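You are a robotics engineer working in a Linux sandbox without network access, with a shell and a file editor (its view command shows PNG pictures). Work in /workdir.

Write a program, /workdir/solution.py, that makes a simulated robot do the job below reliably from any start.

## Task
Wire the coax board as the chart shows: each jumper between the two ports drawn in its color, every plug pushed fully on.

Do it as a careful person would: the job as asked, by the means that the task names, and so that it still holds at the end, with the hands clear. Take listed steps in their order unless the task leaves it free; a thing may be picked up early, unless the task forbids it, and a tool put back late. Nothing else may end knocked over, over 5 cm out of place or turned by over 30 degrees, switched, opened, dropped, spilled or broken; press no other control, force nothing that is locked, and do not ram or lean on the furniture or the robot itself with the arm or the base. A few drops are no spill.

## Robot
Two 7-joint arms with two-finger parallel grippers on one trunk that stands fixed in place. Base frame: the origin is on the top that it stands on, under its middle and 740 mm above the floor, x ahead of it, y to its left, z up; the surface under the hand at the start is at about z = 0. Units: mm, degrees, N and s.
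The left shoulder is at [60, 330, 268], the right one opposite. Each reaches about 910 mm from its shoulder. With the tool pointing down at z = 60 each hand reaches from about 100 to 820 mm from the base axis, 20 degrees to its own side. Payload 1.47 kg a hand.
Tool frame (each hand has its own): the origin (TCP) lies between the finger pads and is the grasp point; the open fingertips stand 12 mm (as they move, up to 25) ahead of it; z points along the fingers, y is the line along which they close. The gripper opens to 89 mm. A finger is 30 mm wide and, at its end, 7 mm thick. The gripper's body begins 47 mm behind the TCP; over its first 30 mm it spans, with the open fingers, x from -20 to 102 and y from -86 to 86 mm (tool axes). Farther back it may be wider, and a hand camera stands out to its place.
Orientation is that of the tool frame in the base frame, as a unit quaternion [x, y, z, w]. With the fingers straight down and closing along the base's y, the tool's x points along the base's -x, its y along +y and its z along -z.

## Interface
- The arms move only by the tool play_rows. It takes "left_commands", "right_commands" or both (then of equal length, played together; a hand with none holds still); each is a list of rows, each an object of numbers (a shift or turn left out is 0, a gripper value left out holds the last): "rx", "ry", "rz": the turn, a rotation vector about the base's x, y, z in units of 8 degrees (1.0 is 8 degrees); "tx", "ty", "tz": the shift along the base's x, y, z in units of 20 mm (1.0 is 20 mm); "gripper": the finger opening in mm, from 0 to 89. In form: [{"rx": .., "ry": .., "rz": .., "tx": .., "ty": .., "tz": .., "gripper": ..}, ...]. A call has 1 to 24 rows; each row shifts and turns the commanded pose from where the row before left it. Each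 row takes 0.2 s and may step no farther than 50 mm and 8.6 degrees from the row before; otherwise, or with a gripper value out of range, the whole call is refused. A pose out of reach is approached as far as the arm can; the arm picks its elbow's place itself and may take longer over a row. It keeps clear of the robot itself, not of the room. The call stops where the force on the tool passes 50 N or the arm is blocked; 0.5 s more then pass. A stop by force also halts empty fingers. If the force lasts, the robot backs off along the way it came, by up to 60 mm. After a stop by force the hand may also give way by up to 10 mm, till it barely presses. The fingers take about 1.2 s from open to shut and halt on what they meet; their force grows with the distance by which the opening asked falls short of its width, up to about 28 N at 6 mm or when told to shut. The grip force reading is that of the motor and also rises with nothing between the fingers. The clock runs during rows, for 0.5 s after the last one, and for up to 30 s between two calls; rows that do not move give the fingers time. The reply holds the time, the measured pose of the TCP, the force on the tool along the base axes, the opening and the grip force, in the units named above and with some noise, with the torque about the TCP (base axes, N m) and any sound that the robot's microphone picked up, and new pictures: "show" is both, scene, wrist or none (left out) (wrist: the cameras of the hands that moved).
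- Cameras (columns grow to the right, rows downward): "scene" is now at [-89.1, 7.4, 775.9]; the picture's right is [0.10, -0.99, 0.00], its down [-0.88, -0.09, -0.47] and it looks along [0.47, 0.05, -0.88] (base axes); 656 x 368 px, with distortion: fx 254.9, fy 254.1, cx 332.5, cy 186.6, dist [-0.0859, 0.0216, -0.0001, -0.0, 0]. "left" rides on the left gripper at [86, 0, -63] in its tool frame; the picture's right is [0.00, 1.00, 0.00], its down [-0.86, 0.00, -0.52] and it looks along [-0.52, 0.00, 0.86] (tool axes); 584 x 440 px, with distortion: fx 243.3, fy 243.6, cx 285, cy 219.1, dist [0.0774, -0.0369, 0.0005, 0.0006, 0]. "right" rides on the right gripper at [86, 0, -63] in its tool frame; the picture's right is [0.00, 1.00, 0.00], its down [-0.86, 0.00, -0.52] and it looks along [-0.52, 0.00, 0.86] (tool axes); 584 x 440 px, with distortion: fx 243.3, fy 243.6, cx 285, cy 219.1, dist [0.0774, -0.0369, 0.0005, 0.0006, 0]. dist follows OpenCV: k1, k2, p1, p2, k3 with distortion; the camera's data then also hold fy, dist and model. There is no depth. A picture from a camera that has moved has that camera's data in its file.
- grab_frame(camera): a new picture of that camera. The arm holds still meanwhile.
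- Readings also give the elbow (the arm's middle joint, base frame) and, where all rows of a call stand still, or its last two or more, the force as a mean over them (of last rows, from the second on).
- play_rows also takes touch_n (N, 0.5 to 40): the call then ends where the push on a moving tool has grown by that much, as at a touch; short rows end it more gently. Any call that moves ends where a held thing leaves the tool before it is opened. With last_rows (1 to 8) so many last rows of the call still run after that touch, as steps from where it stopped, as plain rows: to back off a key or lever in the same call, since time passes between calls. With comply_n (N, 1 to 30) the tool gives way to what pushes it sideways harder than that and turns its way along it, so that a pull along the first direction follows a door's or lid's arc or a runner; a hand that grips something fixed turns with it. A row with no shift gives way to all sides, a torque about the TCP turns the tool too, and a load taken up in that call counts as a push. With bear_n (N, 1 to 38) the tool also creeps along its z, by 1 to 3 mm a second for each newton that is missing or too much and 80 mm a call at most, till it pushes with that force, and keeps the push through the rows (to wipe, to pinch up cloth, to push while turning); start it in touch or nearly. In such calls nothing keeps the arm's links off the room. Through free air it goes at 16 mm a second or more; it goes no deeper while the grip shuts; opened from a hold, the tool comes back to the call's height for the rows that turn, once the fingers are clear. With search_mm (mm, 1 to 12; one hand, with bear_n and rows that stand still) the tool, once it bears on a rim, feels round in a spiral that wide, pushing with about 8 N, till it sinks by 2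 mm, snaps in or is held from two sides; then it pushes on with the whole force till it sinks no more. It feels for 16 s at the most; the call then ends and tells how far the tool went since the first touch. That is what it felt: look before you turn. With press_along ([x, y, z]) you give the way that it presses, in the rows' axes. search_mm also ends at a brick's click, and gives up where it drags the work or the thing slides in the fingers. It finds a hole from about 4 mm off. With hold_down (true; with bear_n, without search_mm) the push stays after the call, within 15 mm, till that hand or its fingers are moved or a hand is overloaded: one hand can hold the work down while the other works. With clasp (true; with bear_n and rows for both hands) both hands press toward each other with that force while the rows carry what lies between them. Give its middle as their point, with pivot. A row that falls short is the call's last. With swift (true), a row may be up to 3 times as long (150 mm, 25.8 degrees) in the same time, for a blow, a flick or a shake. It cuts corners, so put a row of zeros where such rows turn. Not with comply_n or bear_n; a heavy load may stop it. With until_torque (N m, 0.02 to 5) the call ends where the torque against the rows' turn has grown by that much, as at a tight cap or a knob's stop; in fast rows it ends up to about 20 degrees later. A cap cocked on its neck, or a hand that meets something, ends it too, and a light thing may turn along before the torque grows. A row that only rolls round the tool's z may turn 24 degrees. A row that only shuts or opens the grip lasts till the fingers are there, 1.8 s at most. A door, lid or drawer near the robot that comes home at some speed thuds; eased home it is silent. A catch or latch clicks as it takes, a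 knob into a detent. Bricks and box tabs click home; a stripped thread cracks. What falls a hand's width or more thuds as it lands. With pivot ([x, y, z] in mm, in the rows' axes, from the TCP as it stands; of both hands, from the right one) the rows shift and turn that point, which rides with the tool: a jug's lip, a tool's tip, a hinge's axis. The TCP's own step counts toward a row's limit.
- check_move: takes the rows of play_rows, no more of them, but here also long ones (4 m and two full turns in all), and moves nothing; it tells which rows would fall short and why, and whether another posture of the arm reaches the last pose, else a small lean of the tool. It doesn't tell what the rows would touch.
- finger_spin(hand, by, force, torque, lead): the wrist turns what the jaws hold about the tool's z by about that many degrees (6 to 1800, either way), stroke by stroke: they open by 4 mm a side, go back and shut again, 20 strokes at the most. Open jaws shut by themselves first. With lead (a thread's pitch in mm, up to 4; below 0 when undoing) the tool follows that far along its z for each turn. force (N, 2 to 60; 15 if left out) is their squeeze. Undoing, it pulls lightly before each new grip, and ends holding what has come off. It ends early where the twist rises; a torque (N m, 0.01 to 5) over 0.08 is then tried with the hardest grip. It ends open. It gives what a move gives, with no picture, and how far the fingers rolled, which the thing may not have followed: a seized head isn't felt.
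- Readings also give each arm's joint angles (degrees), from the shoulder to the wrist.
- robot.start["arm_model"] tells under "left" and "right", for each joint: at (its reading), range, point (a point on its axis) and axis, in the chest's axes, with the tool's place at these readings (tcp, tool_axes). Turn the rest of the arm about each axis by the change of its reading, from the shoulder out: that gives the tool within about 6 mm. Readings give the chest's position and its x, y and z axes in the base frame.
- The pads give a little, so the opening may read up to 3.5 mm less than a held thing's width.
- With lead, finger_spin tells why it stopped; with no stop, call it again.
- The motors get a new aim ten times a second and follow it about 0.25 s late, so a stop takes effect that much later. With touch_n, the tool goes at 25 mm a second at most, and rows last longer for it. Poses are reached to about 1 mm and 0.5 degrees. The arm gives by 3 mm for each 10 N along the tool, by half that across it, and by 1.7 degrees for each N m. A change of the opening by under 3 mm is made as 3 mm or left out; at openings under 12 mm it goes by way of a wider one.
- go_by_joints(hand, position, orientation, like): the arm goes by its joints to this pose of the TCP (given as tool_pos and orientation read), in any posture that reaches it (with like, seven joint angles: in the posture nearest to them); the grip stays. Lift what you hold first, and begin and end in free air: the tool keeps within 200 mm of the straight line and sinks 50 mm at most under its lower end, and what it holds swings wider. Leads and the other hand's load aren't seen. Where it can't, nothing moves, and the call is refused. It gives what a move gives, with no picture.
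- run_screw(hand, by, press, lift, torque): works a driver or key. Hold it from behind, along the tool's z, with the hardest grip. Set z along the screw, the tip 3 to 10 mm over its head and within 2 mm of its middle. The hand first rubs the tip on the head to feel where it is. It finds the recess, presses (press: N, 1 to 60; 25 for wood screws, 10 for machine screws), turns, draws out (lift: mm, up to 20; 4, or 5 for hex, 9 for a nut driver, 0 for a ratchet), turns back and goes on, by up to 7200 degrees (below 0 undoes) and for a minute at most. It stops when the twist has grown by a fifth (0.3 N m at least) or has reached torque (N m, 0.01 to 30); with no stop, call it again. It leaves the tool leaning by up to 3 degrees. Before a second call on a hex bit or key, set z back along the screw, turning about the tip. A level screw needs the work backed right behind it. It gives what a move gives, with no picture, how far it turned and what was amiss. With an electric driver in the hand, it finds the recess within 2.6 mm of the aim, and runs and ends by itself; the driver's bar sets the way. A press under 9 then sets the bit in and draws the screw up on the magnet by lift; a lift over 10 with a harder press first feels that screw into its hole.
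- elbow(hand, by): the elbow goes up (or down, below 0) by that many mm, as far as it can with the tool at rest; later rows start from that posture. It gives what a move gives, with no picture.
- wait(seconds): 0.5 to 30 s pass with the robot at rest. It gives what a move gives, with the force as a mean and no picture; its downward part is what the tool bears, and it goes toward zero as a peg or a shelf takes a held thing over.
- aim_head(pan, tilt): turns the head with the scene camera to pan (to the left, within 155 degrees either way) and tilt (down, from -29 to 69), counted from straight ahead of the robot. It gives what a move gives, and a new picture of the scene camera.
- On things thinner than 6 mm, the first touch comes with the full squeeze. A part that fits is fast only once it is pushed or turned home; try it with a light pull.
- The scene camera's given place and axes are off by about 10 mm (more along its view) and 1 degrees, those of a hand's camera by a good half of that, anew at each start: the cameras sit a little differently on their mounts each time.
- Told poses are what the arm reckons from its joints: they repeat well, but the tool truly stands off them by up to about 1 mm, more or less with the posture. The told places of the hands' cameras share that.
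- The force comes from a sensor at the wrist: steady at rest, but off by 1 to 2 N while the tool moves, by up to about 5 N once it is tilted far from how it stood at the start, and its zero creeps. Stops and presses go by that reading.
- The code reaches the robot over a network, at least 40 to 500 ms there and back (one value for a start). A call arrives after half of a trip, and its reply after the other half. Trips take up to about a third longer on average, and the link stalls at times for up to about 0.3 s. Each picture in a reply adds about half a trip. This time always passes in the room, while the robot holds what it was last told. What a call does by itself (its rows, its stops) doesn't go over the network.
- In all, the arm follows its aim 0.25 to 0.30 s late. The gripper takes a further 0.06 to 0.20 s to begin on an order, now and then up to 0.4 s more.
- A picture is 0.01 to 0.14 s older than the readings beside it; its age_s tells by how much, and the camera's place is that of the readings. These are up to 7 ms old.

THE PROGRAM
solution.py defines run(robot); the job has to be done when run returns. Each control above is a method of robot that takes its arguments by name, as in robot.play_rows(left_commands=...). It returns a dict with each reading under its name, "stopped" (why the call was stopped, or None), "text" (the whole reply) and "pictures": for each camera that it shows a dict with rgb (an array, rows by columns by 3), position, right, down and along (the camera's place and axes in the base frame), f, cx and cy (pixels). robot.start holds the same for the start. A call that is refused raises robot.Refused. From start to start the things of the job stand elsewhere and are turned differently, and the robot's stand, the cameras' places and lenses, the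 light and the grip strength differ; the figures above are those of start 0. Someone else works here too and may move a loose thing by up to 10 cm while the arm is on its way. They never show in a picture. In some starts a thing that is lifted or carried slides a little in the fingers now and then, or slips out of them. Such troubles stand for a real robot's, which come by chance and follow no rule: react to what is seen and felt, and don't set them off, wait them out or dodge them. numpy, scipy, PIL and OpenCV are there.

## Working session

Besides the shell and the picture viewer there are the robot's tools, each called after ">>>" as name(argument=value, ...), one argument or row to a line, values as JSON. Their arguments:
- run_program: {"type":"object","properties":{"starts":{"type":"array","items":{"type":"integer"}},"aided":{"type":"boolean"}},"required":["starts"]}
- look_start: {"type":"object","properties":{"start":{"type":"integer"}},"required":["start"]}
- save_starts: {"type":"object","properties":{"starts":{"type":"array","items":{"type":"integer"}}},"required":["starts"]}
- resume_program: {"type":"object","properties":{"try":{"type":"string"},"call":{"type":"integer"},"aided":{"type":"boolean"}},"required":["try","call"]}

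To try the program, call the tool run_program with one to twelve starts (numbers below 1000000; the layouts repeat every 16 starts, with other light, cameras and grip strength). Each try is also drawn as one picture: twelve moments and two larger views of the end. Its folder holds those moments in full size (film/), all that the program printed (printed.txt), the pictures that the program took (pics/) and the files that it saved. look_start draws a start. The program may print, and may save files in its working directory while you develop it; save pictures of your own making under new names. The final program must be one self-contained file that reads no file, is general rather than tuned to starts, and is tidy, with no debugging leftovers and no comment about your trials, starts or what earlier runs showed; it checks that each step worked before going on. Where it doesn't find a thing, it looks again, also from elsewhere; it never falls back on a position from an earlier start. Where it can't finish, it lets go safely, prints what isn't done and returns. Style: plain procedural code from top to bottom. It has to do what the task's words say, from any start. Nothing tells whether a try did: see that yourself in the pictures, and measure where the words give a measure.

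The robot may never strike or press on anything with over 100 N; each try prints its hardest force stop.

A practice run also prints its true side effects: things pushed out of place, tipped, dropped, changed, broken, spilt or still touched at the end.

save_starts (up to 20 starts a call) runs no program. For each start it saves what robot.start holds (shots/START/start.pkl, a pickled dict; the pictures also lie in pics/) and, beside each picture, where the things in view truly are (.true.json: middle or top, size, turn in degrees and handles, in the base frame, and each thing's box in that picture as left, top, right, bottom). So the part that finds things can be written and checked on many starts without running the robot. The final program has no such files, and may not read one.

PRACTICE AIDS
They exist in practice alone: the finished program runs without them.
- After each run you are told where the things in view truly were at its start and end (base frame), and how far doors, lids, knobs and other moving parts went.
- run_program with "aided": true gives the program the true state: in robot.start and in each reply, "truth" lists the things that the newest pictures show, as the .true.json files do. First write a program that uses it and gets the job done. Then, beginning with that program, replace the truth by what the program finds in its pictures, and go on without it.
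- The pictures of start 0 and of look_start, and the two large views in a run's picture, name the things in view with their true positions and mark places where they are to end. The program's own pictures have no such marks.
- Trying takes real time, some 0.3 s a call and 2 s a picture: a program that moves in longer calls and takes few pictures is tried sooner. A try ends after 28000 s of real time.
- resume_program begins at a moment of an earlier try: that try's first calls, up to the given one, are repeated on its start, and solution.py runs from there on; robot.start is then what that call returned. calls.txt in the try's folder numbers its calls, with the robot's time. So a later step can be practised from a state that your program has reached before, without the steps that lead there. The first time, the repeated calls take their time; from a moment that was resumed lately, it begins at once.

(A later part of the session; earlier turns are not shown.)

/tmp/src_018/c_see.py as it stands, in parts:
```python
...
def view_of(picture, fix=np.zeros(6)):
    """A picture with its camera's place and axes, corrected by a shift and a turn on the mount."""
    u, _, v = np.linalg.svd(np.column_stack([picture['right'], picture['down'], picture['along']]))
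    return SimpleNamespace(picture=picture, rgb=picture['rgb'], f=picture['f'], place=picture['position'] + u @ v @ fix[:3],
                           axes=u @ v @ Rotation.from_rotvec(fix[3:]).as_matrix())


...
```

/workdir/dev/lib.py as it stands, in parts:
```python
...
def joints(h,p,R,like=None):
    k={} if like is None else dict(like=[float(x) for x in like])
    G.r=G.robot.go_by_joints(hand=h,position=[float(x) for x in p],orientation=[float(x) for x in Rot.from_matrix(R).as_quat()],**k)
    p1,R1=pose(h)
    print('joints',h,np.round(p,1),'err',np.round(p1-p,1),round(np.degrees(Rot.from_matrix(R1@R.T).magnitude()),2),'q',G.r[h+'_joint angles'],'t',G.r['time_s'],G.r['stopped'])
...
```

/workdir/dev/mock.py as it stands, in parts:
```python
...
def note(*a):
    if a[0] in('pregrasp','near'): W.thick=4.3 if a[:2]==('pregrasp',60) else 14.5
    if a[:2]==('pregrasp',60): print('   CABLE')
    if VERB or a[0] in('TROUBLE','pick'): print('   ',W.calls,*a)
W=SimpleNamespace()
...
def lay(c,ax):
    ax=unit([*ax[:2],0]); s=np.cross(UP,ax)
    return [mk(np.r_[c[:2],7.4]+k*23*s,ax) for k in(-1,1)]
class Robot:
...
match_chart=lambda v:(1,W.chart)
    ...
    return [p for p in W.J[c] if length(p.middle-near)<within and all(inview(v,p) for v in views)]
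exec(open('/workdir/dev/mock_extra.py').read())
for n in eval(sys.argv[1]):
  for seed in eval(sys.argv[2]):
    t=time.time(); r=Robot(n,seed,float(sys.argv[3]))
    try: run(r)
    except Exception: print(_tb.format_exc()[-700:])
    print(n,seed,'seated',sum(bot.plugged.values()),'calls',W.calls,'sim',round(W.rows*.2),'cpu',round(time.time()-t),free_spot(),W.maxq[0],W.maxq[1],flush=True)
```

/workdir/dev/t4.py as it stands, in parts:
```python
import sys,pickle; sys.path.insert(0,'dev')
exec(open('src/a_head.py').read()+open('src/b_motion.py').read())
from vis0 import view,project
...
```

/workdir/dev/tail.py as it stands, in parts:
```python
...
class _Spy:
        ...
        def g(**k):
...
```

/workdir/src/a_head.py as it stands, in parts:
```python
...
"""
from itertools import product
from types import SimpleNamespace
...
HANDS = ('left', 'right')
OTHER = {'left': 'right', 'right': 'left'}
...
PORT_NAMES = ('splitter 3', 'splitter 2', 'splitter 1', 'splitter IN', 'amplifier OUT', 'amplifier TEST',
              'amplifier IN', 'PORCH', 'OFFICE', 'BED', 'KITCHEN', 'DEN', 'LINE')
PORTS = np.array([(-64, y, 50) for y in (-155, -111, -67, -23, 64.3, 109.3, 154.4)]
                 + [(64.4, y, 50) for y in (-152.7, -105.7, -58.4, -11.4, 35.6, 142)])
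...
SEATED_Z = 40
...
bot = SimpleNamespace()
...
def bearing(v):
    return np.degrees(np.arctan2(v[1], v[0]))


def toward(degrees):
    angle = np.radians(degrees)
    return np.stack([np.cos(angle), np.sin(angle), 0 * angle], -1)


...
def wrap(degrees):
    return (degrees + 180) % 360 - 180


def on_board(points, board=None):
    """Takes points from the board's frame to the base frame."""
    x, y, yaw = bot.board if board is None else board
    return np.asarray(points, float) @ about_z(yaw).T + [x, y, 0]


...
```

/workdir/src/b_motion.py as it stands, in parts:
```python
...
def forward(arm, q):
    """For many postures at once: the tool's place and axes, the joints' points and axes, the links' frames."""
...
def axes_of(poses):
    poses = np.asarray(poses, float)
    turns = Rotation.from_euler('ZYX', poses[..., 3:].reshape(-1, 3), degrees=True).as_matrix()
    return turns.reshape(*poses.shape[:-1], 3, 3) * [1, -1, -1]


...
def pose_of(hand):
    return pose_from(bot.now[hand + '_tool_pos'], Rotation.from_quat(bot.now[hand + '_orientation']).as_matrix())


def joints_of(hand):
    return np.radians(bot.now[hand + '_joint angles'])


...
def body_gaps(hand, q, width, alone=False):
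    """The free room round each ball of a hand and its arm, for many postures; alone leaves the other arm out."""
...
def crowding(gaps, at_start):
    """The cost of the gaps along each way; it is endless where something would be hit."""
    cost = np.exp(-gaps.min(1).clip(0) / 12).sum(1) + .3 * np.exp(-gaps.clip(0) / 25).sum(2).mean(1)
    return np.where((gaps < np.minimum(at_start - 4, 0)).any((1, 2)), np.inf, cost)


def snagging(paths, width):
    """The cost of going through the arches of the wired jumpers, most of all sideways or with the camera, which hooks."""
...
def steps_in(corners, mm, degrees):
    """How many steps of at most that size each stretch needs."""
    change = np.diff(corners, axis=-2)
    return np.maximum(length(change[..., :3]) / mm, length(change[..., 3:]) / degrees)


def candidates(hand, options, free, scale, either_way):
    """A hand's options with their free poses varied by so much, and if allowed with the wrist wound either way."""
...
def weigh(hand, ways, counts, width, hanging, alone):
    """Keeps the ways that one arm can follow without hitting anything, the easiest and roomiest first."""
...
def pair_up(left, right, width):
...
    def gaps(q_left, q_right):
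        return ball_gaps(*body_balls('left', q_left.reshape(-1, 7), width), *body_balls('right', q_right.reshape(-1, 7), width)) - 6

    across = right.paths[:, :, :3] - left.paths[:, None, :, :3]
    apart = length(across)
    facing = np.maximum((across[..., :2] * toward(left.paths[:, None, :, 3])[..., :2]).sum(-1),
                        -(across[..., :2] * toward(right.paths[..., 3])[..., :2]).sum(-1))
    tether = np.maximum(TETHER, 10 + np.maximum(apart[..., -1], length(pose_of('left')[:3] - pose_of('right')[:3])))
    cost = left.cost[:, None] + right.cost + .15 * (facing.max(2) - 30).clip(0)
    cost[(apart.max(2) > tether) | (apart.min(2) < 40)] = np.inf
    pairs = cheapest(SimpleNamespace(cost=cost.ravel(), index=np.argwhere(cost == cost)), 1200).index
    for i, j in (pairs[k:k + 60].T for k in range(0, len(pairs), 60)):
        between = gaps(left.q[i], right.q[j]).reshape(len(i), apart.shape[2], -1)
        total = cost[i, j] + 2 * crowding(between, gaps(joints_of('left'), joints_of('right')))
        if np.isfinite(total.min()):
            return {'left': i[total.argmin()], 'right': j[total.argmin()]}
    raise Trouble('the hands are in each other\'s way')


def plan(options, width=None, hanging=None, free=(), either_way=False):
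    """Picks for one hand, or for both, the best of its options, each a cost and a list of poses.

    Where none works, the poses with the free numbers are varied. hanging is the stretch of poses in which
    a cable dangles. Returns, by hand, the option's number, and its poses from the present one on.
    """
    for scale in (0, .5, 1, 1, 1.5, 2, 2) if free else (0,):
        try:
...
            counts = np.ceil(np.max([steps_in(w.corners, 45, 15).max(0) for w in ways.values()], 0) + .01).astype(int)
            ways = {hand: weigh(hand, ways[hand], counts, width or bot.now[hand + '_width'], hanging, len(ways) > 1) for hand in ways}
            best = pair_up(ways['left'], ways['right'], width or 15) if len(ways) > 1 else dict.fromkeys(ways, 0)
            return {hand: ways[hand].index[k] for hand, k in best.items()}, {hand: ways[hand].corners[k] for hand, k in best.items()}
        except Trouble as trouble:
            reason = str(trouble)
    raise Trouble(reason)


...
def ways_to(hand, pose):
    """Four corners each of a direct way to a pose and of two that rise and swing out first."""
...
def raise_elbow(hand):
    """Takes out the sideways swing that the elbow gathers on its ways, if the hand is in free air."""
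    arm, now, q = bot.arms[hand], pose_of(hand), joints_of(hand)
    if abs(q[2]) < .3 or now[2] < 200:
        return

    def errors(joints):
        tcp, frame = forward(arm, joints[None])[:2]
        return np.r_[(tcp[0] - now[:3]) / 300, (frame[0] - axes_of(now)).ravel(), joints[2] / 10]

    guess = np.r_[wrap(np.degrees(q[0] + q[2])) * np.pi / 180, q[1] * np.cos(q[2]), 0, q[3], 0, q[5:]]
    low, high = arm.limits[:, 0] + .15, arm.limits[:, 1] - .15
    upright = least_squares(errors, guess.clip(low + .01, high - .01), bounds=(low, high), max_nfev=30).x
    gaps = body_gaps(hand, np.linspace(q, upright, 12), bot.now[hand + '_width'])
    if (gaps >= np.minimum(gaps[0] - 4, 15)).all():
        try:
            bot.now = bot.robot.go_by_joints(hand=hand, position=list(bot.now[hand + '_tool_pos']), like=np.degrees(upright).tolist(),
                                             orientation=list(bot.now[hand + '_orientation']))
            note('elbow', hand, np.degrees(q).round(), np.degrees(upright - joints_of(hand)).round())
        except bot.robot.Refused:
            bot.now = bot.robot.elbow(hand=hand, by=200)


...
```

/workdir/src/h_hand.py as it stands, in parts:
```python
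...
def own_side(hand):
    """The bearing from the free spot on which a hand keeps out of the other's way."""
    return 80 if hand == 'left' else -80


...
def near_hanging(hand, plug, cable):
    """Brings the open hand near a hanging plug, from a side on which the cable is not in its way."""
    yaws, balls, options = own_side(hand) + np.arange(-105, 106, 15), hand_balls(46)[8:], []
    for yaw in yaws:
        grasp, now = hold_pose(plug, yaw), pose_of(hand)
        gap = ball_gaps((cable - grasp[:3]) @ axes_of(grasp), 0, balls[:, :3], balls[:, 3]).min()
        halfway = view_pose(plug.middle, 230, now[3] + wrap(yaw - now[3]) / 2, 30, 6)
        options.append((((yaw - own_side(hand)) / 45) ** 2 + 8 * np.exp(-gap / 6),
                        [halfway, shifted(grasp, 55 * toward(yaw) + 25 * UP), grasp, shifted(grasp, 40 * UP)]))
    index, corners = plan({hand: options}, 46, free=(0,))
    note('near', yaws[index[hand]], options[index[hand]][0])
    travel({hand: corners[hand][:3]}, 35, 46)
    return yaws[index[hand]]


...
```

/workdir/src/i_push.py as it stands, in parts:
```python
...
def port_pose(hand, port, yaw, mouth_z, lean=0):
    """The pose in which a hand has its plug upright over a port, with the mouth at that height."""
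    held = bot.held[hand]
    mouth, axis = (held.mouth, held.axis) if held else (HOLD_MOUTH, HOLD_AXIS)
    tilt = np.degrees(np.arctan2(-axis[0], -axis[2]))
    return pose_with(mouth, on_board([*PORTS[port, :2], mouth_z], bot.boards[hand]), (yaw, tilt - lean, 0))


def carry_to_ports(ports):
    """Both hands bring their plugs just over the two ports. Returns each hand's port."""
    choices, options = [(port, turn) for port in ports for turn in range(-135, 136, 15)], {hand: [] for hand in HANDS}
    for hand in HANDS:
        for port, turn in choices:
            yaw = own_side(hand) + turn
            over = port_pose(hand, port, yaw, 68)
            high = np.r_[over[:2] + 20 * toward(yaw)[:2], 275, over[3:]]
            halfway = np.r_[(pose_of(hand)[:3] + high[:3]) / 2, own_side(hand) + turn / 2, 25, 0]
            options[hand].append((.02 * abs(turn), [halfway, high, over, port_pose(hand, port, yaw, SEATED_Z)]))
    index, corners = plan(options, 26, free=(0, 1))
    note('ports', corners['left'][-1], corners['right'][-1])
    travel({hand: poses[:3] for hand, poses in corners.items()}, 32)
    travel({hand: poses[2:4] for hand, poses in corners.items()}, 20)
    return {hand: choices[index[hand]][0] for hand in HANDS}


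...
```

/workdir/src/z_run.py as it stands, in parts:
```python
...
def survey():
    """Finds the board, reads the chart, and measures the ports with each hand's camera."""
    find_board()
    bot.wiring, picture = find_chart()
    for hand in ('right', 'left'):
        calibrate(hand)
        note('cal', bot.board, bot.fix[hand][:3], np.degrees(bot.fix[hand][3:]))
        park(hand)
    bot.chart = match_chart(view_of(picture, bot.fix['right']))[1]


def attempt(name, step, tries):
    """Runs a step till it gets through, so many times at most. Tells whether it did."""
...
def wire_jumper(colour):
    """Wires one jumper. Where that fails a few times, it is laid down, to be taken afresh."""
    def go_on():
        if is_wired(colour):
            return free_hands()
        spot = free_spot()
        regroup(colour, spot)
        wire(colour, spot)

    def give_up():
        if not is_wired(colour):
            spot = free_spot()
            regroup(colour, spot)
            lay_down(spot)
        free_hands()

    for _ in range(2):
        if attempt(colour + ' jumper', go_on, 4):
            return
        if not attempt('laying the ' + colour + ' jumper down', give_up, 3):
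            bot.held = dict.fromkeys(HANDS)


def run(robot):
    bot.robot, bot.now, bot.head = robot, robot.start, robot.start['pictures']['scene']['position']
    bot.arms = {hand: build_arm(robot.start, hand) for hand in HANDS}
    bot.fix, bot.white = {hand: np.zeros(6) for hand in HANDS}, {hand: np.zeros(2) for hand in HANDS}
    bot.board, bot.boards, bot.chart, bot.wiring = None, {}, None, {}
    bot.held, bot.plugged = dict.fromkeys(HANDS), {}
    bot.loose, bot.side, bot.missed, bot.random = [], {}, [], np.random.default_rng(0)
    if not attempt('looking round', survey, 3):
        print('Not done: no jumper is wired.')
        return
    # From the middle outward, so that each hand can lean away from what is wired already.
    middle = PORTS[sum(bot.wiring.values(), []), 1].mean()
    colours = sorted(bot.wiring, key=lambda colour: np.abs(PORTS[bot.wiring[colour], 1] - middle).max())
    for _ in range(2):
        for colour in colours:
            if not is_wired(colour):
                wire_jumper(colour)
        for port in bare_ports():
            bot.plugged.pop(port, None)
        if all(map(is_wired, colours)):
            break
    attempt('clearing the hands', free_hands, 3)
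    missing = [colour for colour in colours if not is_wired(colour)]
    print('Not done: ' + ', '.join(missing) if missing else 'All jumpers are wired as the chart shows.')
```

```bash
cd /workdir/dev; sed 's/  */ /g' m1.txt | cut -c1-170 | grep -A12 "WHY the hands"; cat > t23.py <<'E'
exec(open('mock.py').read().split("for n in eval")[0])
W.rng=np.random.default_rng(0)
n=int(sys.argv[1]); r=Robot(n,0,0)
_ctp=carry_to_ports
def carry_to_ports(ports):
    print('ports',ports,[PORT_NAMES[p] for p in ports],on_board(PORTS[ports])[:,:2].ravel(),'plugged',list(bot.plugged))
    for hand in HANDS:
        for port in ports:
            out=[]
            for turn in range(-135,136,15):
                yaw = own_side(hand) + turn
                over = port_pose(hand, port, yaw, 68)
                high = np.r_[over[:2] + 20 * toward(yaw)[:2], 275, over[3:]]
                halfway = np.r_[(pose_of(hand)[:3] + high[:3]) / 2, own_side(hand) + turn / 2, 25, 0]
                try:
                    w=candidates(hand,[(0,[halfway, high, over, port_pose(hand, port, yaw, SEATED_Z)])],(),0,False)
                    counts=np.ceil(steps_in(w.corners,45,15).max(0)+.01).astype(int)
                    w=weigh(hand,w,counts,26,None,True); out.append(f'{yaw}:{w.cost[0]:.0f}')
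                except Trouble: pass
            print('  ',hand,PORT_NAMES[port],' '.join(out))
    res=_ctp(ports); print('  ->',{h:(PORT_NAMES[p],round(pose_of(h)[3])) for h,p in res.items()}); return res
run(r)
E
export OMP_NUM_THREADS=1 OPENBLAS_NUM_THREADS=1; (timeout 100 python3 -u t23.py 9 > v5.txt 2>&1 &) ; timeout 100 python3 -u t23.py 0 | head -40; sleep 5; cat v5.txt
```

```text
WHY the hands are in each other's way ['wire', 'level_hands']
 left [297. -84. 75. -32. 36. -11.] [21. 42. 37. 95. 1. 78. 28.]
 right [ 345. -132. 359. -30. 25. -0.] [ 15. -14. 5. 110. 20. 100. 50.]
 left n 10 ok 10 miss 0 limit hits [0 0 0 0 0 0 0] 0 13 14 [339. -30. 275. 55. 38. 0.] [ 0. -7. 33. 122. 45. 72. 71.]
 right n 10 ok 9 miss 0 limit hits [0 0 0 1 0 0 0] 0 13 14 [ 364. -142. 275. -30. 20. 0.] [ 14. -14. 6. 123. 17. 84. 47.]
 left gaps n 136 best 73.0 step 0 / 20 ball 16
 right gaps n 150 best 99.0 step 0 / 20 ball 24
 145 TROUBLE blue jumper the hands are in each other's way ['go_on', 'wire', 'level_hands', 'plan', 'plan']
blue jumper: the hands are in each other's way
 145 TROUBLE blue jumper the hands are in each other's way ['go_on', 'regroup', 'level_hands', 'plan', 'plan']
blue jumper: the hands are in each other's way
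 145 TROUBLE blue jumper the hands are in each other's way ['go_on', 'regroup', 'level_hands', 'plan', 'plan']
blue jumper: the hands are in each other's way
ports [3, 4] ['splitter IN', 'amplifier OUT'] [322. 185. 384. 246.] plugged []
   left splitter IN -55:4 -40:4 -25:4 -10:4 5:4 20:4 35:4 50:5 65:4 80:5
   left amplifier OUT -55:4 -40:4 -25:4 -10:4 5:4 20:4 35:4 50:4 65:4 80:5 95:5 110:6
   right splitter IN -110:29 -65:5 -50:5 -35:4 -20:4 -5:4
   right amplifier OUT -80:6 -65:5 -50:5 -35:4
  -> {'left': ('amplifier OUT', 80), 'right': ('splitter IN', -50)}
ports [2, 8] ['splitter 1', 'OFFICE'] [291. 154. 355.  35.] plugged [4, 3]
   left splitter 1 -55:8 -40:9
   left OFFICE -10:5 5:4 20:4 35:4 50:4 65:10 80:14
   right splitter 1 -80:9 -65:9 -50:9
   right OFFICE -95:5 -80:5 -5:4 10:4 25:4 40:4 55:6
  -> {'left': ('OFFICE', -10), 'right': ('splitter 1', -95)}
ports [1, 11] ['splitter 2', 'DEN'] [260. 122. 455. 135.] plugged [4, 3, 8, 2]
   left splitter 2 35:18 50:18
   left DEN 5:5 20:4 35:4 50:5 65:5 80:6 95:13
   right splitter 2 -80:61 -65:59
   right DEN -110:64 -95:41 -80:36
  -> {'left': ('DEN', 65), 'right': ('splitter 2', -80)}
ports [0, 9] ['splitter 3', 'BED'] [229.  91. 388.  69.] plugged [4, 3, 8, 2, 11, 1]
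   left splitter 3 -55:13
   left BED 5:8 20:10 35:14 50:15 65:15 80:15 95:16
   right splitter 3 -65:53 -50:53
   right BED 
  -> {'left': ('BED', 5), 'right': ('splitter 3', -65)}
ports [6, 12] ['amplifier IN', 'LINE'] [448. 310. 530. 211.] plugged [4, 3, 8, 2, 11, 1, 9, 0]
   left amplifier IN -55:5 -40:5 -25:4 -10:4 5:4 20:4 35:4 50:4 65:5 80:5 95:5 110:5 125:7
   left LINE 5:4 20:4 35:4 50:4 65:4 80:4 95:4 110:4 125:5 140:13
   right amplifier IN -95:59 -80:50 -65:40
   right LINE -110:56 -95:39
  -> {'left': ('amplifier IN', 80), 'right': ('LINE', -95)}
All jumpers are wired as the chart shows.
ports [3, 4] ['splitter IN', 'amplifier OUT'] [294. 235. 294. 322.] plugged []
   left splitter IN -55:3 -40:4 -25:4 -10:4 5:4 20:4 35:4 50:4 65:4 80:5
   left amplifier OUT -55:4 -40:4 -25:4 -10:4 5:4 20:4 35:4 50:4 65:4 80:4 95:5
   right splitter IN -65:5 -50:4 -35:4 -20:4
   right amplifier OUT -65:4 -50:4 -35:4
  -> {'left': ('amplifier OUT', 65), 'right': ('splitter IN', -50)}
ports [2, 8] ['splitter 1', 'OFFICE'] [294. 191. 422. 152.] plugged [4, 3]
   left splitter 1 -55:6 -40:7 -25:7 -10:8 5:9
   left OFFICE -55:3 -40:3 -25:3 -10:4 5:4 20:4 35:3 50:3 65:4 80:4 95:4 110:11 125:16
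   right splitter 1 -65:7 -50:7 -35:7 -20:8 -5:8
   right OFFICE -80:4 -65:4 -50:3 -35:3 -20:4
  -> {'left': ('OFFICE', 50), 'right': ('splitter 1', -65)}
ports [1, 11] ['splitter 2', 'DEN'] [294. 147. 422. 294.] plugged [4, 3, 8, 2]
   left splitter 2 -55:6 -40:10 -25:15 80:19
   left DEN -55:7 -40:4 -25:4 -10:4 5:5 20:4 35:4 50:4 65:4 80:4 95:5 110:7 125:10
   right splitter 2 -65:7 -50:7 -35:12 -20:16
   right DEN -65:12 -50:5
  -> {'left': ('DEN', 65), 'right': ('splitter 2', -65)}
ports [0, 9] ['splitter 3', 'BED'] [294. 103. 422. 200.] plugged [4, 3, 8, 2, 11, 1]
   left splitter 3 -55:6 -40:6 -25:7 -10:13
   left BED 5:8 20:7 35:7 50:7 65:10 80:13 95:15 110:15 125:16
   right splitter 3 -80:7 -65:6 -50:6 -35:6 -20:9 -5:15
   right BED -80:12
  -> {'left': ('BED', 35), 'right': ('splitter 3', -65)}
ports [6, 12] ['amplifier IN', 'LINE'] [294. 412. 422. 400.] plugged [4, 3, 8, 2, 11, 1, 9, 0]
   left amplifier IN -55:14 -40:14 -25:10 -10:5 5:5 20:4 35:4 50:4 65:4 80:4 95:5 110:6
   left LINE -55:7 -40:4 -25:4 -10:4 5:3 20:3 35:3 50:3 65:3 80:3 95:3 110:4 125:4 140:5
   right amplifier IN -80:17 -65:15 -50:15
   right LINE 
  -> {'left': ('LINE', 80), 'right': ('amplifier IN', -80)}
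All jumpers are wired as the chart shows.
```

```bash
cd /workdir/dev; cat > t24.py <<'E'
exec(open('mock.py').read().split("for n in eval")[0])
n=int(sys.argv[1]); r=Robot(n,0,0)
def let_hang(hand,spot):
    arm, now, q = bot.arms[hand], pose_of(hand), joints_of(hand)
    def errors(joints):
        tcp, frame = forward(arm, joints[None])[:2]
        return np.r_[(tcp[0] - now[:3]) / 300, (frame[0] - axes_of(now)).ravel(), joints[2] / 10]
    guess = np.r_[wrap(np.degrees(q[0] + q[2])) * np.pi / 180, q[1] * np.cos(q[2]), 0, q[3], 0, q[5:]]
    low, high = arm.limits[:, 0] + .15, arm.limits[:, 1] - .15
    upright = least_squares(errors, guess.clip(low + .01, high - .01), bounds=(low, high), max_nfev=30).x
    gaps = body_gaps(hand, np.linspace(q, upright, 12), bot.now[hand + '_width'])
    print(np.degrees(q),np.degrees(upright),gaps.min(1),gaps.argmin(1),bot.head); print(forward(arm,np.array([q,upright]))[2]); sys.exit()
run(r)
E
python3 t24.py 14; cat > t25.py <<'E'
exec(open('mock.py').read().split("for n in eval")[0])
r=Robot(0,0,0)
_ctp=carry_to_ports
def carry_to_ports(ports):
    if 1 not in ports: return _ctp(ports)
    hand='right'; yaw=-80; over = port_pose(hand, 1, yaw, 68)
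    high = np.r_[over[:2] + 20 * toward(yaw)[:2], 275, over[3:]]
    halfway = np.r_[(pose_of(hand)[:3] + high[:3]) / 2, yaw, 25, 0]
    w=candidates(hand,[(0,[halfway, high, over])],(),0,False); counts=np.ceil(steps_in(w.corners,45,15).max(0)+.01).astype(int)
    w=weigh(hand,w,counts,26,None,True); g=body_gaps(hand,w.q[0],26,True); print(w.cost,snagging(w.paths,26),g.min(0),np.degrees(w.q[0,[0,-1]]),pose_of(hand)); sys.exit()
run(r)
E
python3 t25.py
```

```text
[-73. -56.  59.  93.  75. 127.  63.] [39. -5.  0. 99. 25. 85. 92.] [ 8. 11. 30. 60. 87. 99. 99. 99. 99. 99. 99. 99.] [34 37 37 38 38 24 24 24 24 24 24 24] [-100.   33.  774.]
[[[ 60. 330. 268.]
  [ 60. 330. 268.]
  [ -9.  97. 431.]
  [ 38.  98. 453.]
  [337.  61. 634.]
  [337.  61. 634.]
  [387.  15. 531.]]

 [[ 60. 330. 268.]
  [ 60. 330. 268.]
  [ 40. 346. 560.]
  [ 81. 313. 564.]
  [350.  94. 618.]
  [350.  94. 618.]
  [387.  15. 531.]]]
[11.] [6.] [ 11.  42.  21.  29.  19.  47.  24.  40.  34.  54.  55.  70.  66.  77.  76.  95.  45.  53.  97. 125. 148. 126. 106.  81.  99.  99.  99.  99.  99.  99. 159. 156. 182.
 204. 197. 208. 147. 182. 133. 130.  88. 116. 143.] [[  5. -57.   8. 158.  42.  83.  82.]
 [  7.  12.  58. 140.  76.  13.  70.]] [ 236. -176.  275.  -80.   38.   -0.]
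```

```bash
cd /workdir; python3 - <<'E'
def sub(f,a,b):
    s=open(f).read(); assert s.count(a)==1,(f,a,s.count(a)); open(f,'w').write(s.replace(a,b))
B='src/b_motion.py'
sub(B,"np.minimum(gaps[0] - 4, 15)","np.minimum(gaps[0] - 4, 6)")
sub(B,'''    """The best two ways on which the hands, joined by a jumper, neither meet, nor stretch it, nor lead it round a camera."""''',
'''    """The cost and the numbers of the best two ways on which hands that are joined by a jumper
    neither meet, nor stretch it, nor lead it round a camera."""''')
sub(B,"            return {'left': i[total.argmin()], 'right': j[total.argmin()]}","            return total.min(), {'left': i[total.argmin()], 'right': j[total.argmin()]}")
sub(B,'''def plan(options''','''def open_ways(options, width, hanging=None, free=(), scale=0, either_way=False):
    """For each hand, the ways that its own arm can go, all in step."""
    ways = {hand: candidates(hand, options[hand], free, scale, either_way) for hand in options}
    counts = np.ceil(np.max([steps_in(w.corners, 45, 15).max(0) for w in ways.values()], 0) + .01).astype(int)
    return {hand: weigh(hand, ways[hand], counts, width or bot.now[hand + '_width'], hanging, len(ways) > 1) for hand in ways}


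def plan(options''')
s=open(B).read(); a=s.index("            ways = {hand: candidates(hand, options[hand], free, scale, either_way) for hand in options}\n            counts"); b=s.index("            best = pair_up")
open(B,'w').write(s[:a]+"            ways = open_ways(options, width, hanging, free, scale, either_way)\n"+s[b:])
sub(B,"width or 15) if len","width or 15)[1] if len")
P='src/i_push.py'
s=open(P).read(); a=s.index('def carry_to_ports'); b=s.index("    index, corners = plan(options, 26")
open(P,'w').write(s[:a]+'''def descents(hand, ports):
    """The ways down to these ports: each a port, the hand's turn from its own side, and three poses."""
    for port, turn in product(ports, range(-135, 136, 15)):
        yaw = own_side(hand) + turn
        over = port_pose(hand, port, yaw, 68)
        yield port, turn, [np.r_[over[:2] + 20 * toward(yaw)[:2], 275, over[3:]], over, port_pose(hand, port, yaw, SEATED_Z)]


def best_order():
    """The order of the jumpers that leaves the hands most room beside those that are wired before."""
    costs = {}
    for colour, ports in bot.wiring.items():
        options = {hand: [(.02 * abs(turn), ways_to(hand, poses[0])[2] + poses[1:]) for _, turn, poses in descents(hand, ports)]
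                   for hand in HANDS}
        ways = open_ways(options, 26, either_way=True)
        others = [name for name in bot.wiring if name != colour]
        for before in (names for count in range(len(bot.wiring)) for names in combinations(others, count)):
            bot.plugged = {port: True for name in before for port in bot.wiring[name]}
            ends = [SimpleNamespace(q=w.q[:, -1:], paths=w.paths[:, -1:], cost=w.cost + snagging(w.paths[:, -3:], 26)
                                    + crowding(body_gaps(hand, w.q[:, -1], 26, True)[:, None], 99)) for hand, w in ways.items()]
            with suppress(Trouble):
                costs[colour, frozenset(before)] = pair_up(*ends, 26)[0]
        bot.plugged = {}
    return min(permutations(bot.wiring),
               key=lambda order: sum(costs.get((colour, frozenset(order[:k])), 200) for k, colour in enumerate(order)))


def carry_to_ports(ports):
    """Both hands bring their plugs just over the two ports. Returns each hand's port."""
    choices = {hand: list(descents(hand, ports)) for hand in HANDS}
    options = {hand: [(.02 * abs(turn), [np.r_[(pose_of(hand) + poses[0])[:3] / 2, own_side(hand) + turn / 2, 25, 0], *poses])
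                      for _, turn, poses in choices[hand]] for hand in HANDS}
'''+s[b:])
sub(P,"choices[index[hand]][0]","choices[hand][index[hand]][0]")
sub('src/a_head.py','from itertools import product','from contextlib import suppress\nfrom itertools import combinations, permutations, product')
Z='src/z_run.py'
s=open(Z).read(); a=s.index('    # From the middle'); b=s.index("    for _ in range(2):\n        for colour")
open(Z,'w').write(s[:a]+s[b:])
sub(Z,"    bot.chart = match_chart(view_of(picture, bot.fix['right']))[1]\n","    bot.chart = match_chart(view_of(picture, bot.fix['right']))[1]\n    bot.wiring = {colour: bot.wiring[colour] for colour in best_order()}\n    note('order', list(bot.wiring))\n")
sub(Z,"for colour in colours:\n","for colour in bot.wiring:\n")
sub(Z,"map(is_wired, colours)","map(is_wired, bot.wiring)")
sub(Z,"for colour in colours if","for colour in bot.wiring if")
sub(Z,'''"""Finds the board, reads the chart, and measures the ports with each hand's camera."""''','''"""Finds the board, reads the chart, measures the ports with each hand's camera, and settles the order."""''')
H='src/h_hand.py'
sub(H,'''        options.append((((yaw - own_side(hand)) / 45) ** 2 + 8 * np.exp(-gap / 6),
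''','''        beside_holder = max(0, 85 - abs(wrap(yaw - bearing(pose_of(OTHER[hand])[:3] - plug.middle))))
        options.append((((yaw - own_side(hand)) / 45) ** 2 + 8 * np.exp(-gap / 6) + .6 * beside_holder,
''')
E
cd dev; cat > t26.py <<'E'
exec(open('mock.py').read().split("for n in eval")[0])
src=open('/workdir/src/i_push.py').read(); a=src.index('def best_order'); b=src.index('def carry_to_ports')
exec(src[a:b].replace("    return min(permutations(bot.wiring),","    W.costs=costs\n    return min(permutations(bot.wiring),"))
for n in eval(sys.argv[1]):
    r=Robot(n,0,0); t=time.time()
    def wire_jumper(c): raise KeyError
    try: run(r)
    except KeyError: pass
    def tot(order): return [round(W.costs.get((c,frozenset(order[:k])),200)) for k,c in enumerate(order)]
    o=list(bot.wiring); print(n,''.join(c[0] for c in o),tot(o),sum(tot(o)),'owrbg',sum(tot(['orange','white','red','blue','green'])),'wrobg',sum(tot(['white','red','orange','blue','green'])),'wrbgo',sum(tot(['white','red','blue','green','orange'])),round(time.time()-t),flush=True)
E
export OMP_NUM_THREADS=1 OPENBLAS_NUM_THREADS=1; (python3 -u t26.py "range(1,16,2)" > v5.txt 2>&1 &) ; python3 -u t26.py "range(0,16,2)"; sleep 5; cat v5.txt
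```

```text
0 wrbgo [20, 24, 22, 29, 20] 115 owrbg 120 wrobg 117 wrbgo 115 5
2 worbg [22, 19, 25, 27, 29] 122 owrbg 128 wrobg 122 wrbgo 128 5
4 worbg [21, 18, 23, 23, 24] 109 owrbg 116 wrobg 109 wrbgo 116 5
6 worbg [22, 19, 23, 23, 23] 110 owrbg 115 wrobg 110 wrbgo 116 5
8 worbg [21, 19, 23, 23, 23] 109 owrbg 115 wrobg 109 wrbgo 116 5
10 wogrb [22, 18, 21, 29, 32] 122 owrbg 129 wrobg 123 wrbgo 132 5
12 worbg [23, 19, 29, 24, 26] 121 owrbg 128 wrobg 121 wrbgo 127 5
14 worbg [22, 19, 24, 29, 31] 125 owrbg 130 wrobg 125 wrbgo 128 5
1 worbg [21, 18, 23, 23, 24] 109 owrbg 115 wrobg 109 wrbgo 116 5
3 worbg [22, 19, 23, 23, 23] 110 owrbg 116 wrobg 110 wrbgo 117 5
5 worbg [22, 18, 23, 25, 23] 111 owrbg 117 wrobg 111 wrbgo 118 5
7 worbg [22, 18, 23, 26, 25] 114 owrbg 120 wrobg 114 wrbgo 120 5
9 worbg [21, 18, 24, 26, 29] 118 owrbg 124 wrobg 118 wrbgo 131 5
11 worbg [21, 18, 24, 23, 24] 110 owrbg 117 wrobg 110 wrbgo 117 5
13 worgb [21, 18, 26, 26, 29] 120 owrbg 130 wrobg 124 wrbgo 153 5
15 worbg [21, 18, 23, 23, 24] 109 owrbg 116 wrobg 109 wrbgo 116 5
```

```bash
cd /workdir/dev; python3 - <<'E'
s=open('mock.py').read()
s=s.replace("exec(open('/workdir/dev/mock_extra.py').read())","""exec(open('/workdir/dev/mock_extra.py').read())
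_ld=lay_down
def lay_down(spot):
    had=any(bot.held.values()); _ld(spot)
    if had: W.J[W.colour]=lay(np.r_[spot[:2],0]+W.rng.uniform(-40,40,3),toward(W.rng.uniform(0,360)))
""")
open('mock.py','w').write(s)
E
export OMP_NUM_THREADS=1 OPENBLAS_NUM_THREADS=1; (timeout 300 python3 -u mock.py "[0]" "[1,3,5,7]" 0 v > v5.txt 2>&1 &) ; timeout 300 python3 -u mock.py "[0]" "[2,4,6,8]" 0 v > v14.txt 2>&1; sleep 15; cat v5.txt v14.txt | grep -E "order|ports|TROUBLE|seated" | sed 's/  */ /g;s/\.//g' | cut -c1-150
```

```text
 21 order ['white', 'red', 'blue', 'green', 'orange']
 51 ports [387 253 74 65 38 0] [325 178 74 -65 38 0]
 97 TROUBLE red jumper the hands are in each other's way ['go_on', 'wire', 'carry_to_ports', 'plan']
 99 TROUBLE red jumper the hands are in each other's way ['go_on', 'wire', 'carry_to_ports', 'plan']
 102 ports [362 36 74 5 38 0] [291 147 74 -95 38 0]
 145 ports [458 142 74 65 38 0] [263 116 74 -65 38 0]
 189 ports [395 69 74 5 38 0] [230 84 74 -80 38 0]
 235 ports [449 317 74 80 38 0] [529 204 74 -95 38 0]
0 1 seated 10 calls 261 sim 846 cpu 37 [221 -92 97] [ 68 80 103 165 77 135 155] [ 89 75 108 166 109 115 145]
 21 order ['white', 'red', 'blue', 'green', 'orange']
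 53 ports [385 253 74 80 38 0] [327 179 74 -50 38 0]
 97 ports [ 286 150 74 -145 38 0] [354 28 74 -95 38 0]
 140 ports [458 142 74 65 38 0] [261 116 74 -80 38 0]
 183 ports [395 69 74 5 38 0] [230 84 74 -80 38 0]
 229 ports [449 317 74 80 38 0] [529 204 74 -95 38 0]
0 3 seated 10 calls 255 sim 841 cpu 31 [221 -92 97] [ 85 80 96 167 116 113 155] [ 78 64 46 168 94 116 144]
 21 order ['white', 'red', 'blue', 'green', 'orange']
 52 ports [385 253 74 80 38 0] [327 179 74 -50 38 0]
 96 ports [ 286 150 74 -145 38 0] [354 28 74 -95 38 0]
 139 ports [458 142 74 65 38 0] [261 116 74 -80 38 0]
 180 ports [395 69 74 5 38 0] [230 84 74 -80 38 0]
 227 ports [449 317 74 80 38 0] [529 204 74 -95 38 0]
0 5 seated 10 calls 253 sim 829 cpu 31 [221 -92 97] [ 80 80 82 167 102 114 155] [ 78 64 42 164 95 115 145]
 21 order ['white', 'red', 'blue', 'green', 'orange']
 52 ports [385 253 74 80 38 0] [327 179 74 -50 38 0]
 94 TROUBLE red jumper the hands are in each other's way ['go_on', 'wire', 'carry_to_ports', 'plan']
 97 ports [361 38 74 20 38 0] [ 289 147 74 -110 38 0]
 143 ports [458 142 74 65 38 0] [263 116 74 -65 38 0]
 188 ports [395 69 74 5 38 0] [230 84 74 -80 38 0]
 234 ports [449 317 74 80 38 0] [529 204 74 -95 38 0]
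0 7 seated 10 calls 260 sim 838 cpu 32 [221 -92 97] [ 88 80 126 162 99 119 155] [ 78 69 118 165 112 119 167]
 21 order ['white', 'red', 'blue', 'green', 'orange']
 52 ports [385 253 74 80 38 0] [327 179 74 -50 38 0]
 96 TROUBLE red jumper the hands are in each other's way ['go_on', 'wire', 'carry_to_ports', 'plan']
 98 ports [361 38 74 20 38 0] [291 147 74 -95 38 0]
 143 ports [458 142 74 65 38 0] [261 116 74 -80 38 0]
 187 ports [395 69 74 5 38 0] [230 84 74 -80 38 0]
 233 ports [449 317 74 80 38 0] [529 204 74 -95 38 0]
0 2 seated 10 calls 259 sim 844 cpu 36 [221 -92 97] [ 71 80 84 164 98 123 155] [ 80 71 115 165 106 121 149]
 21 order ['white', 'red', 'blue', 'green', 'orange']
 53 ports [385 253 74 80 38 0] [327 179 74 -50 38 0]
 97 ports [ 286 150 74 -145 38 0] [354 28 74 -95 38 0]
 141 ports [458 142 74 65 38 0] [261 116 74 -80 38 0]
 184 ports [395 69 74 5 38 0] [230 84 74 -80 38 0]
 231 ports [449 317 74 80 38 0] [529 204 74 -95 38 0]
0 4 seated 10 calls 257 sim 842 cpu 32 [221 -92 97] [109 80 85 168 85 112 155] [ 78 64 46 167 94 115 144]
 21 order ['white', 'red', 'blue', 'green', 'orange']
 52 ports [385 253 74 80 38 0] [327 179 74 -50 38 0]
 96 ports [ 286 150 74 -145 38 0] [354 28 74 -95 38 0]
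 139 ports [458 142 74 65 38 0] [261 116 74 -80 38 0]
 180 ports [395 69 74 5 38 0] [230 84 74 -80 38 0]
 227 ports [449 317 74 80 38 0] [529 204 74 -95 38 0]
0 6 seated 10 calls 253 sim 834 cpu 32 [221 -92 97] [ 84 80 90 167 102 112 155] [ 78 64 39 169 95 116 144]
 21 order ['white', 'red', 'blue', 'green', 'orange']
 51 ports [387 253 74 65 38 0] [325 178 74 -65 38 0]
 97 TROUBLE red jumper the hands are in each other's way ['go_on', 'wire', 'carry_to_ports', 'plan']
 99 TROUBLE red jumper the hands are in each other's way ['go_on', 'wire', 'carry_to_ports', 'plan']
 102 ports [362 36 74 5 38 0] [291 147 74 -95 38 0]
 144 ports [458 142 74 65 38 0] [263 116 74 -65 38 0]
 189 ports [395 69 74 5 38 0] [228 84 74 -95 38 0]
 236 ports [449 317 74 80 38 0] [529 204 74 -95 38 0]
0 8 seated 10 calls 262 sim 857 cpu 34 [221 -92 97] [ 78 80 82 166 95 135 155] [ 88 75 108 167 113 115 145]
```

```bash
cd /workdir && ls && wc -l src/*.py && cat dev/build.sh dev/mrun.sh && cat src/a_head.py
```

```text
dev
pics
runs
shots
solution.py
src
start0
   98 src/a_head.py
  393 src/b_motion.py
  204 src/c_see.py
  177 src/d_plug.py
   97 src/f_survey.py
  138 src/g_pick.py
  187 src/h_hand.py
  191 src/i_push.py
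   71 src/z_run.py
 1556 total
cd /workdir; cat src/[a-z]_*.py > solution.py; [ "$1" = final ] || cat dev/tail.py >> solution.py; python3 -c "import ast;ast.parse(open('solution.py').read())"
# mrun.sh seeds slip
export OMP_NUM_THREADS=1 OPENBLAS_NUM_THREADS=1
WHY=1 python3 mock.py "range(0,16,2)" "$1" $2 > m0.txt 2>&1 &
WHY=1 python3 mock.py "range(1,16,2)" "$1" $2 > m1.txt 2>&1; wait
cat m0.txt m1.txt | grep -v "^[a-z]* [a-z]" | grep -v -e "^All jumpers" -e TROUBLE -e File -e "\^" -e "seated 10" | sed 's/  */ /g;s/\.//g' | cut -c1-150 | head -${3:-36}
echo troubles; cat m0.txt m1.txt | grep TROUBLE | sed 's/.*TROUBLE [a-z]* //' | sort | uniq -c; echo ok $(cat m0.txt m1.txt | grep -c "seated 10") of $(cat m0.txt m1.txt | grep -c " seated ")
"""Wires the coax board as its chart shows.

One hand lifts a jumper by a plug, so that the other plug hangs mouth down. The second hand takes
that plug, the first lets go and takes its own end again in the same way. Both hands then carry
the plugs to their ports and push them on till they snap.

A pose is (x, y, z, yaw, tilt, side) in mm and degrees: yaw is the bearing of the hand camera from
the fingers, tilt leans the wrist toward that bearing, side leans it across.
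"""
from contextlib import suppress
from itertools import combinations, permutations, product
from types import SimpleNamespace

import cv2
import numpy as np
from scipy.optimize import least_squares
from scipy.spatial.transform import Rotation

HANDS = ('left', 'right')
OTHER = {'left': 'right', 'right': 'left'}
UP = np.array([0., 0., 1.])
CAMERA = np.array([86., 0., -63.])

# The board in its own frame (x toward the chart, y to the left): the tops of the ports, and the
# devices as x range, y range and brightness.
PORT_NAMES = ('splitter 3', 'splitter 2', 'splitter 1', 'splitter IN', 'amplifier OUT', 'amplifier TEST',
              'amplifier IN', 'PORCH', 'OFFICE', 'BED', 'KITCHEN', 'DEN', 'LINE')
PORTS = np.array([(-64, y, 50) for y in (-155, -111, -67, -23, 64.3, 109.3, 154.4)]
                 + [(64.4, y, 50) for y in (-152.7, -105.7, -58.4, -11.4, 35.6, 142)])
DEVICES = ((-101, -33, -178, 0, .6), (-103, -29, 37, 178, 0), (26, 96, -180, 59, 1), (27, 96, 100, 179, .5))
DEVICE_TOP = 37

# The chart leans back and draws the board nearly to scale. Its darker fields, as ranges across and up the sheet.
CHART_LEAN = 30
CHART_PORTS = np.c_[.5 - .965 * PORTS[:, 1], 159.5 + .82 * PORTS[:, 0]]
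CHART_FIELDS = ((-176, -35, 75, 135), (1, 176, 76, 134), (-58, 175, 182, 239), (-174, -97, 182, 239),
                (-190, 190, 277, 297), (-165, 165, 12, 42))

# Colours as (log red/green, log blue/green) in white light.
TINTS = {'orange': (.6, -.56), 'red': (.9, 0), 'blue': (-.39, .54), 'green': (-.53, -.38), 'white': (0, 0)}

# A plug's radius along its axis, from the mouth: metal sleeve, coloured boot, cone, cable.
SLEEVE = 11.5
PROFILE = ((0, 30, 38, 38.1), (7.4, 7.4, 3.5, 2.25))
SEATED_Z = 40
FIRST_PUSH = 28

# Two hands that hold the plugs of one jumper keep within this distance.
TETHER = 260

# For pushing on, a plug is held with the hand tilted so far, and with its mouth at this point of the tool frame.
HOLD_TILT = 38
HOLD_MOUTH = np.array([15.7, 0, 31.5])
HOLD_AXIS = -np.array([np.sin(np.radians(HOLD_TILT)), 0, np.cos(np.radians(HOLD_TILT))])

bot = SimpleNamespace()


class Trouble(Exception):
    """A step did not work."""


def unit(v):
    v = np.asarray(v, float)
    return v / np.linalg.norm(v, axis=-1, keepdims=True)


def length(v):
    return np.linalg.norm(v, axis=-1)


def bearing(v):
    return np.degrees(np.arctan2(v[1], v[0]))


def toward(degrees):
    angle = np.radians(degrees)
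    return np.stack([np.cos(angle), np.sin(angle), 0 * angle], -1)


def about_z(degrees):
    return Rotation.from_euler('z', degrees, degrees=True).as_matrix()


def wrap(degrees):
    return (degrees + 180) % 360 - 180


def on_board(points, board=None):
    """Takes points from the board's frame to the base frame."""
    x, y, yaw = bot.board if board is None else board
    return np.asarray(points, float) @ about_z(yaw).T + [x, y, 0]


def in_board(points):
    return (np.asarray(points, float) - [*bot.board[:2], 0]) @ about_z(bot.board[2])
```

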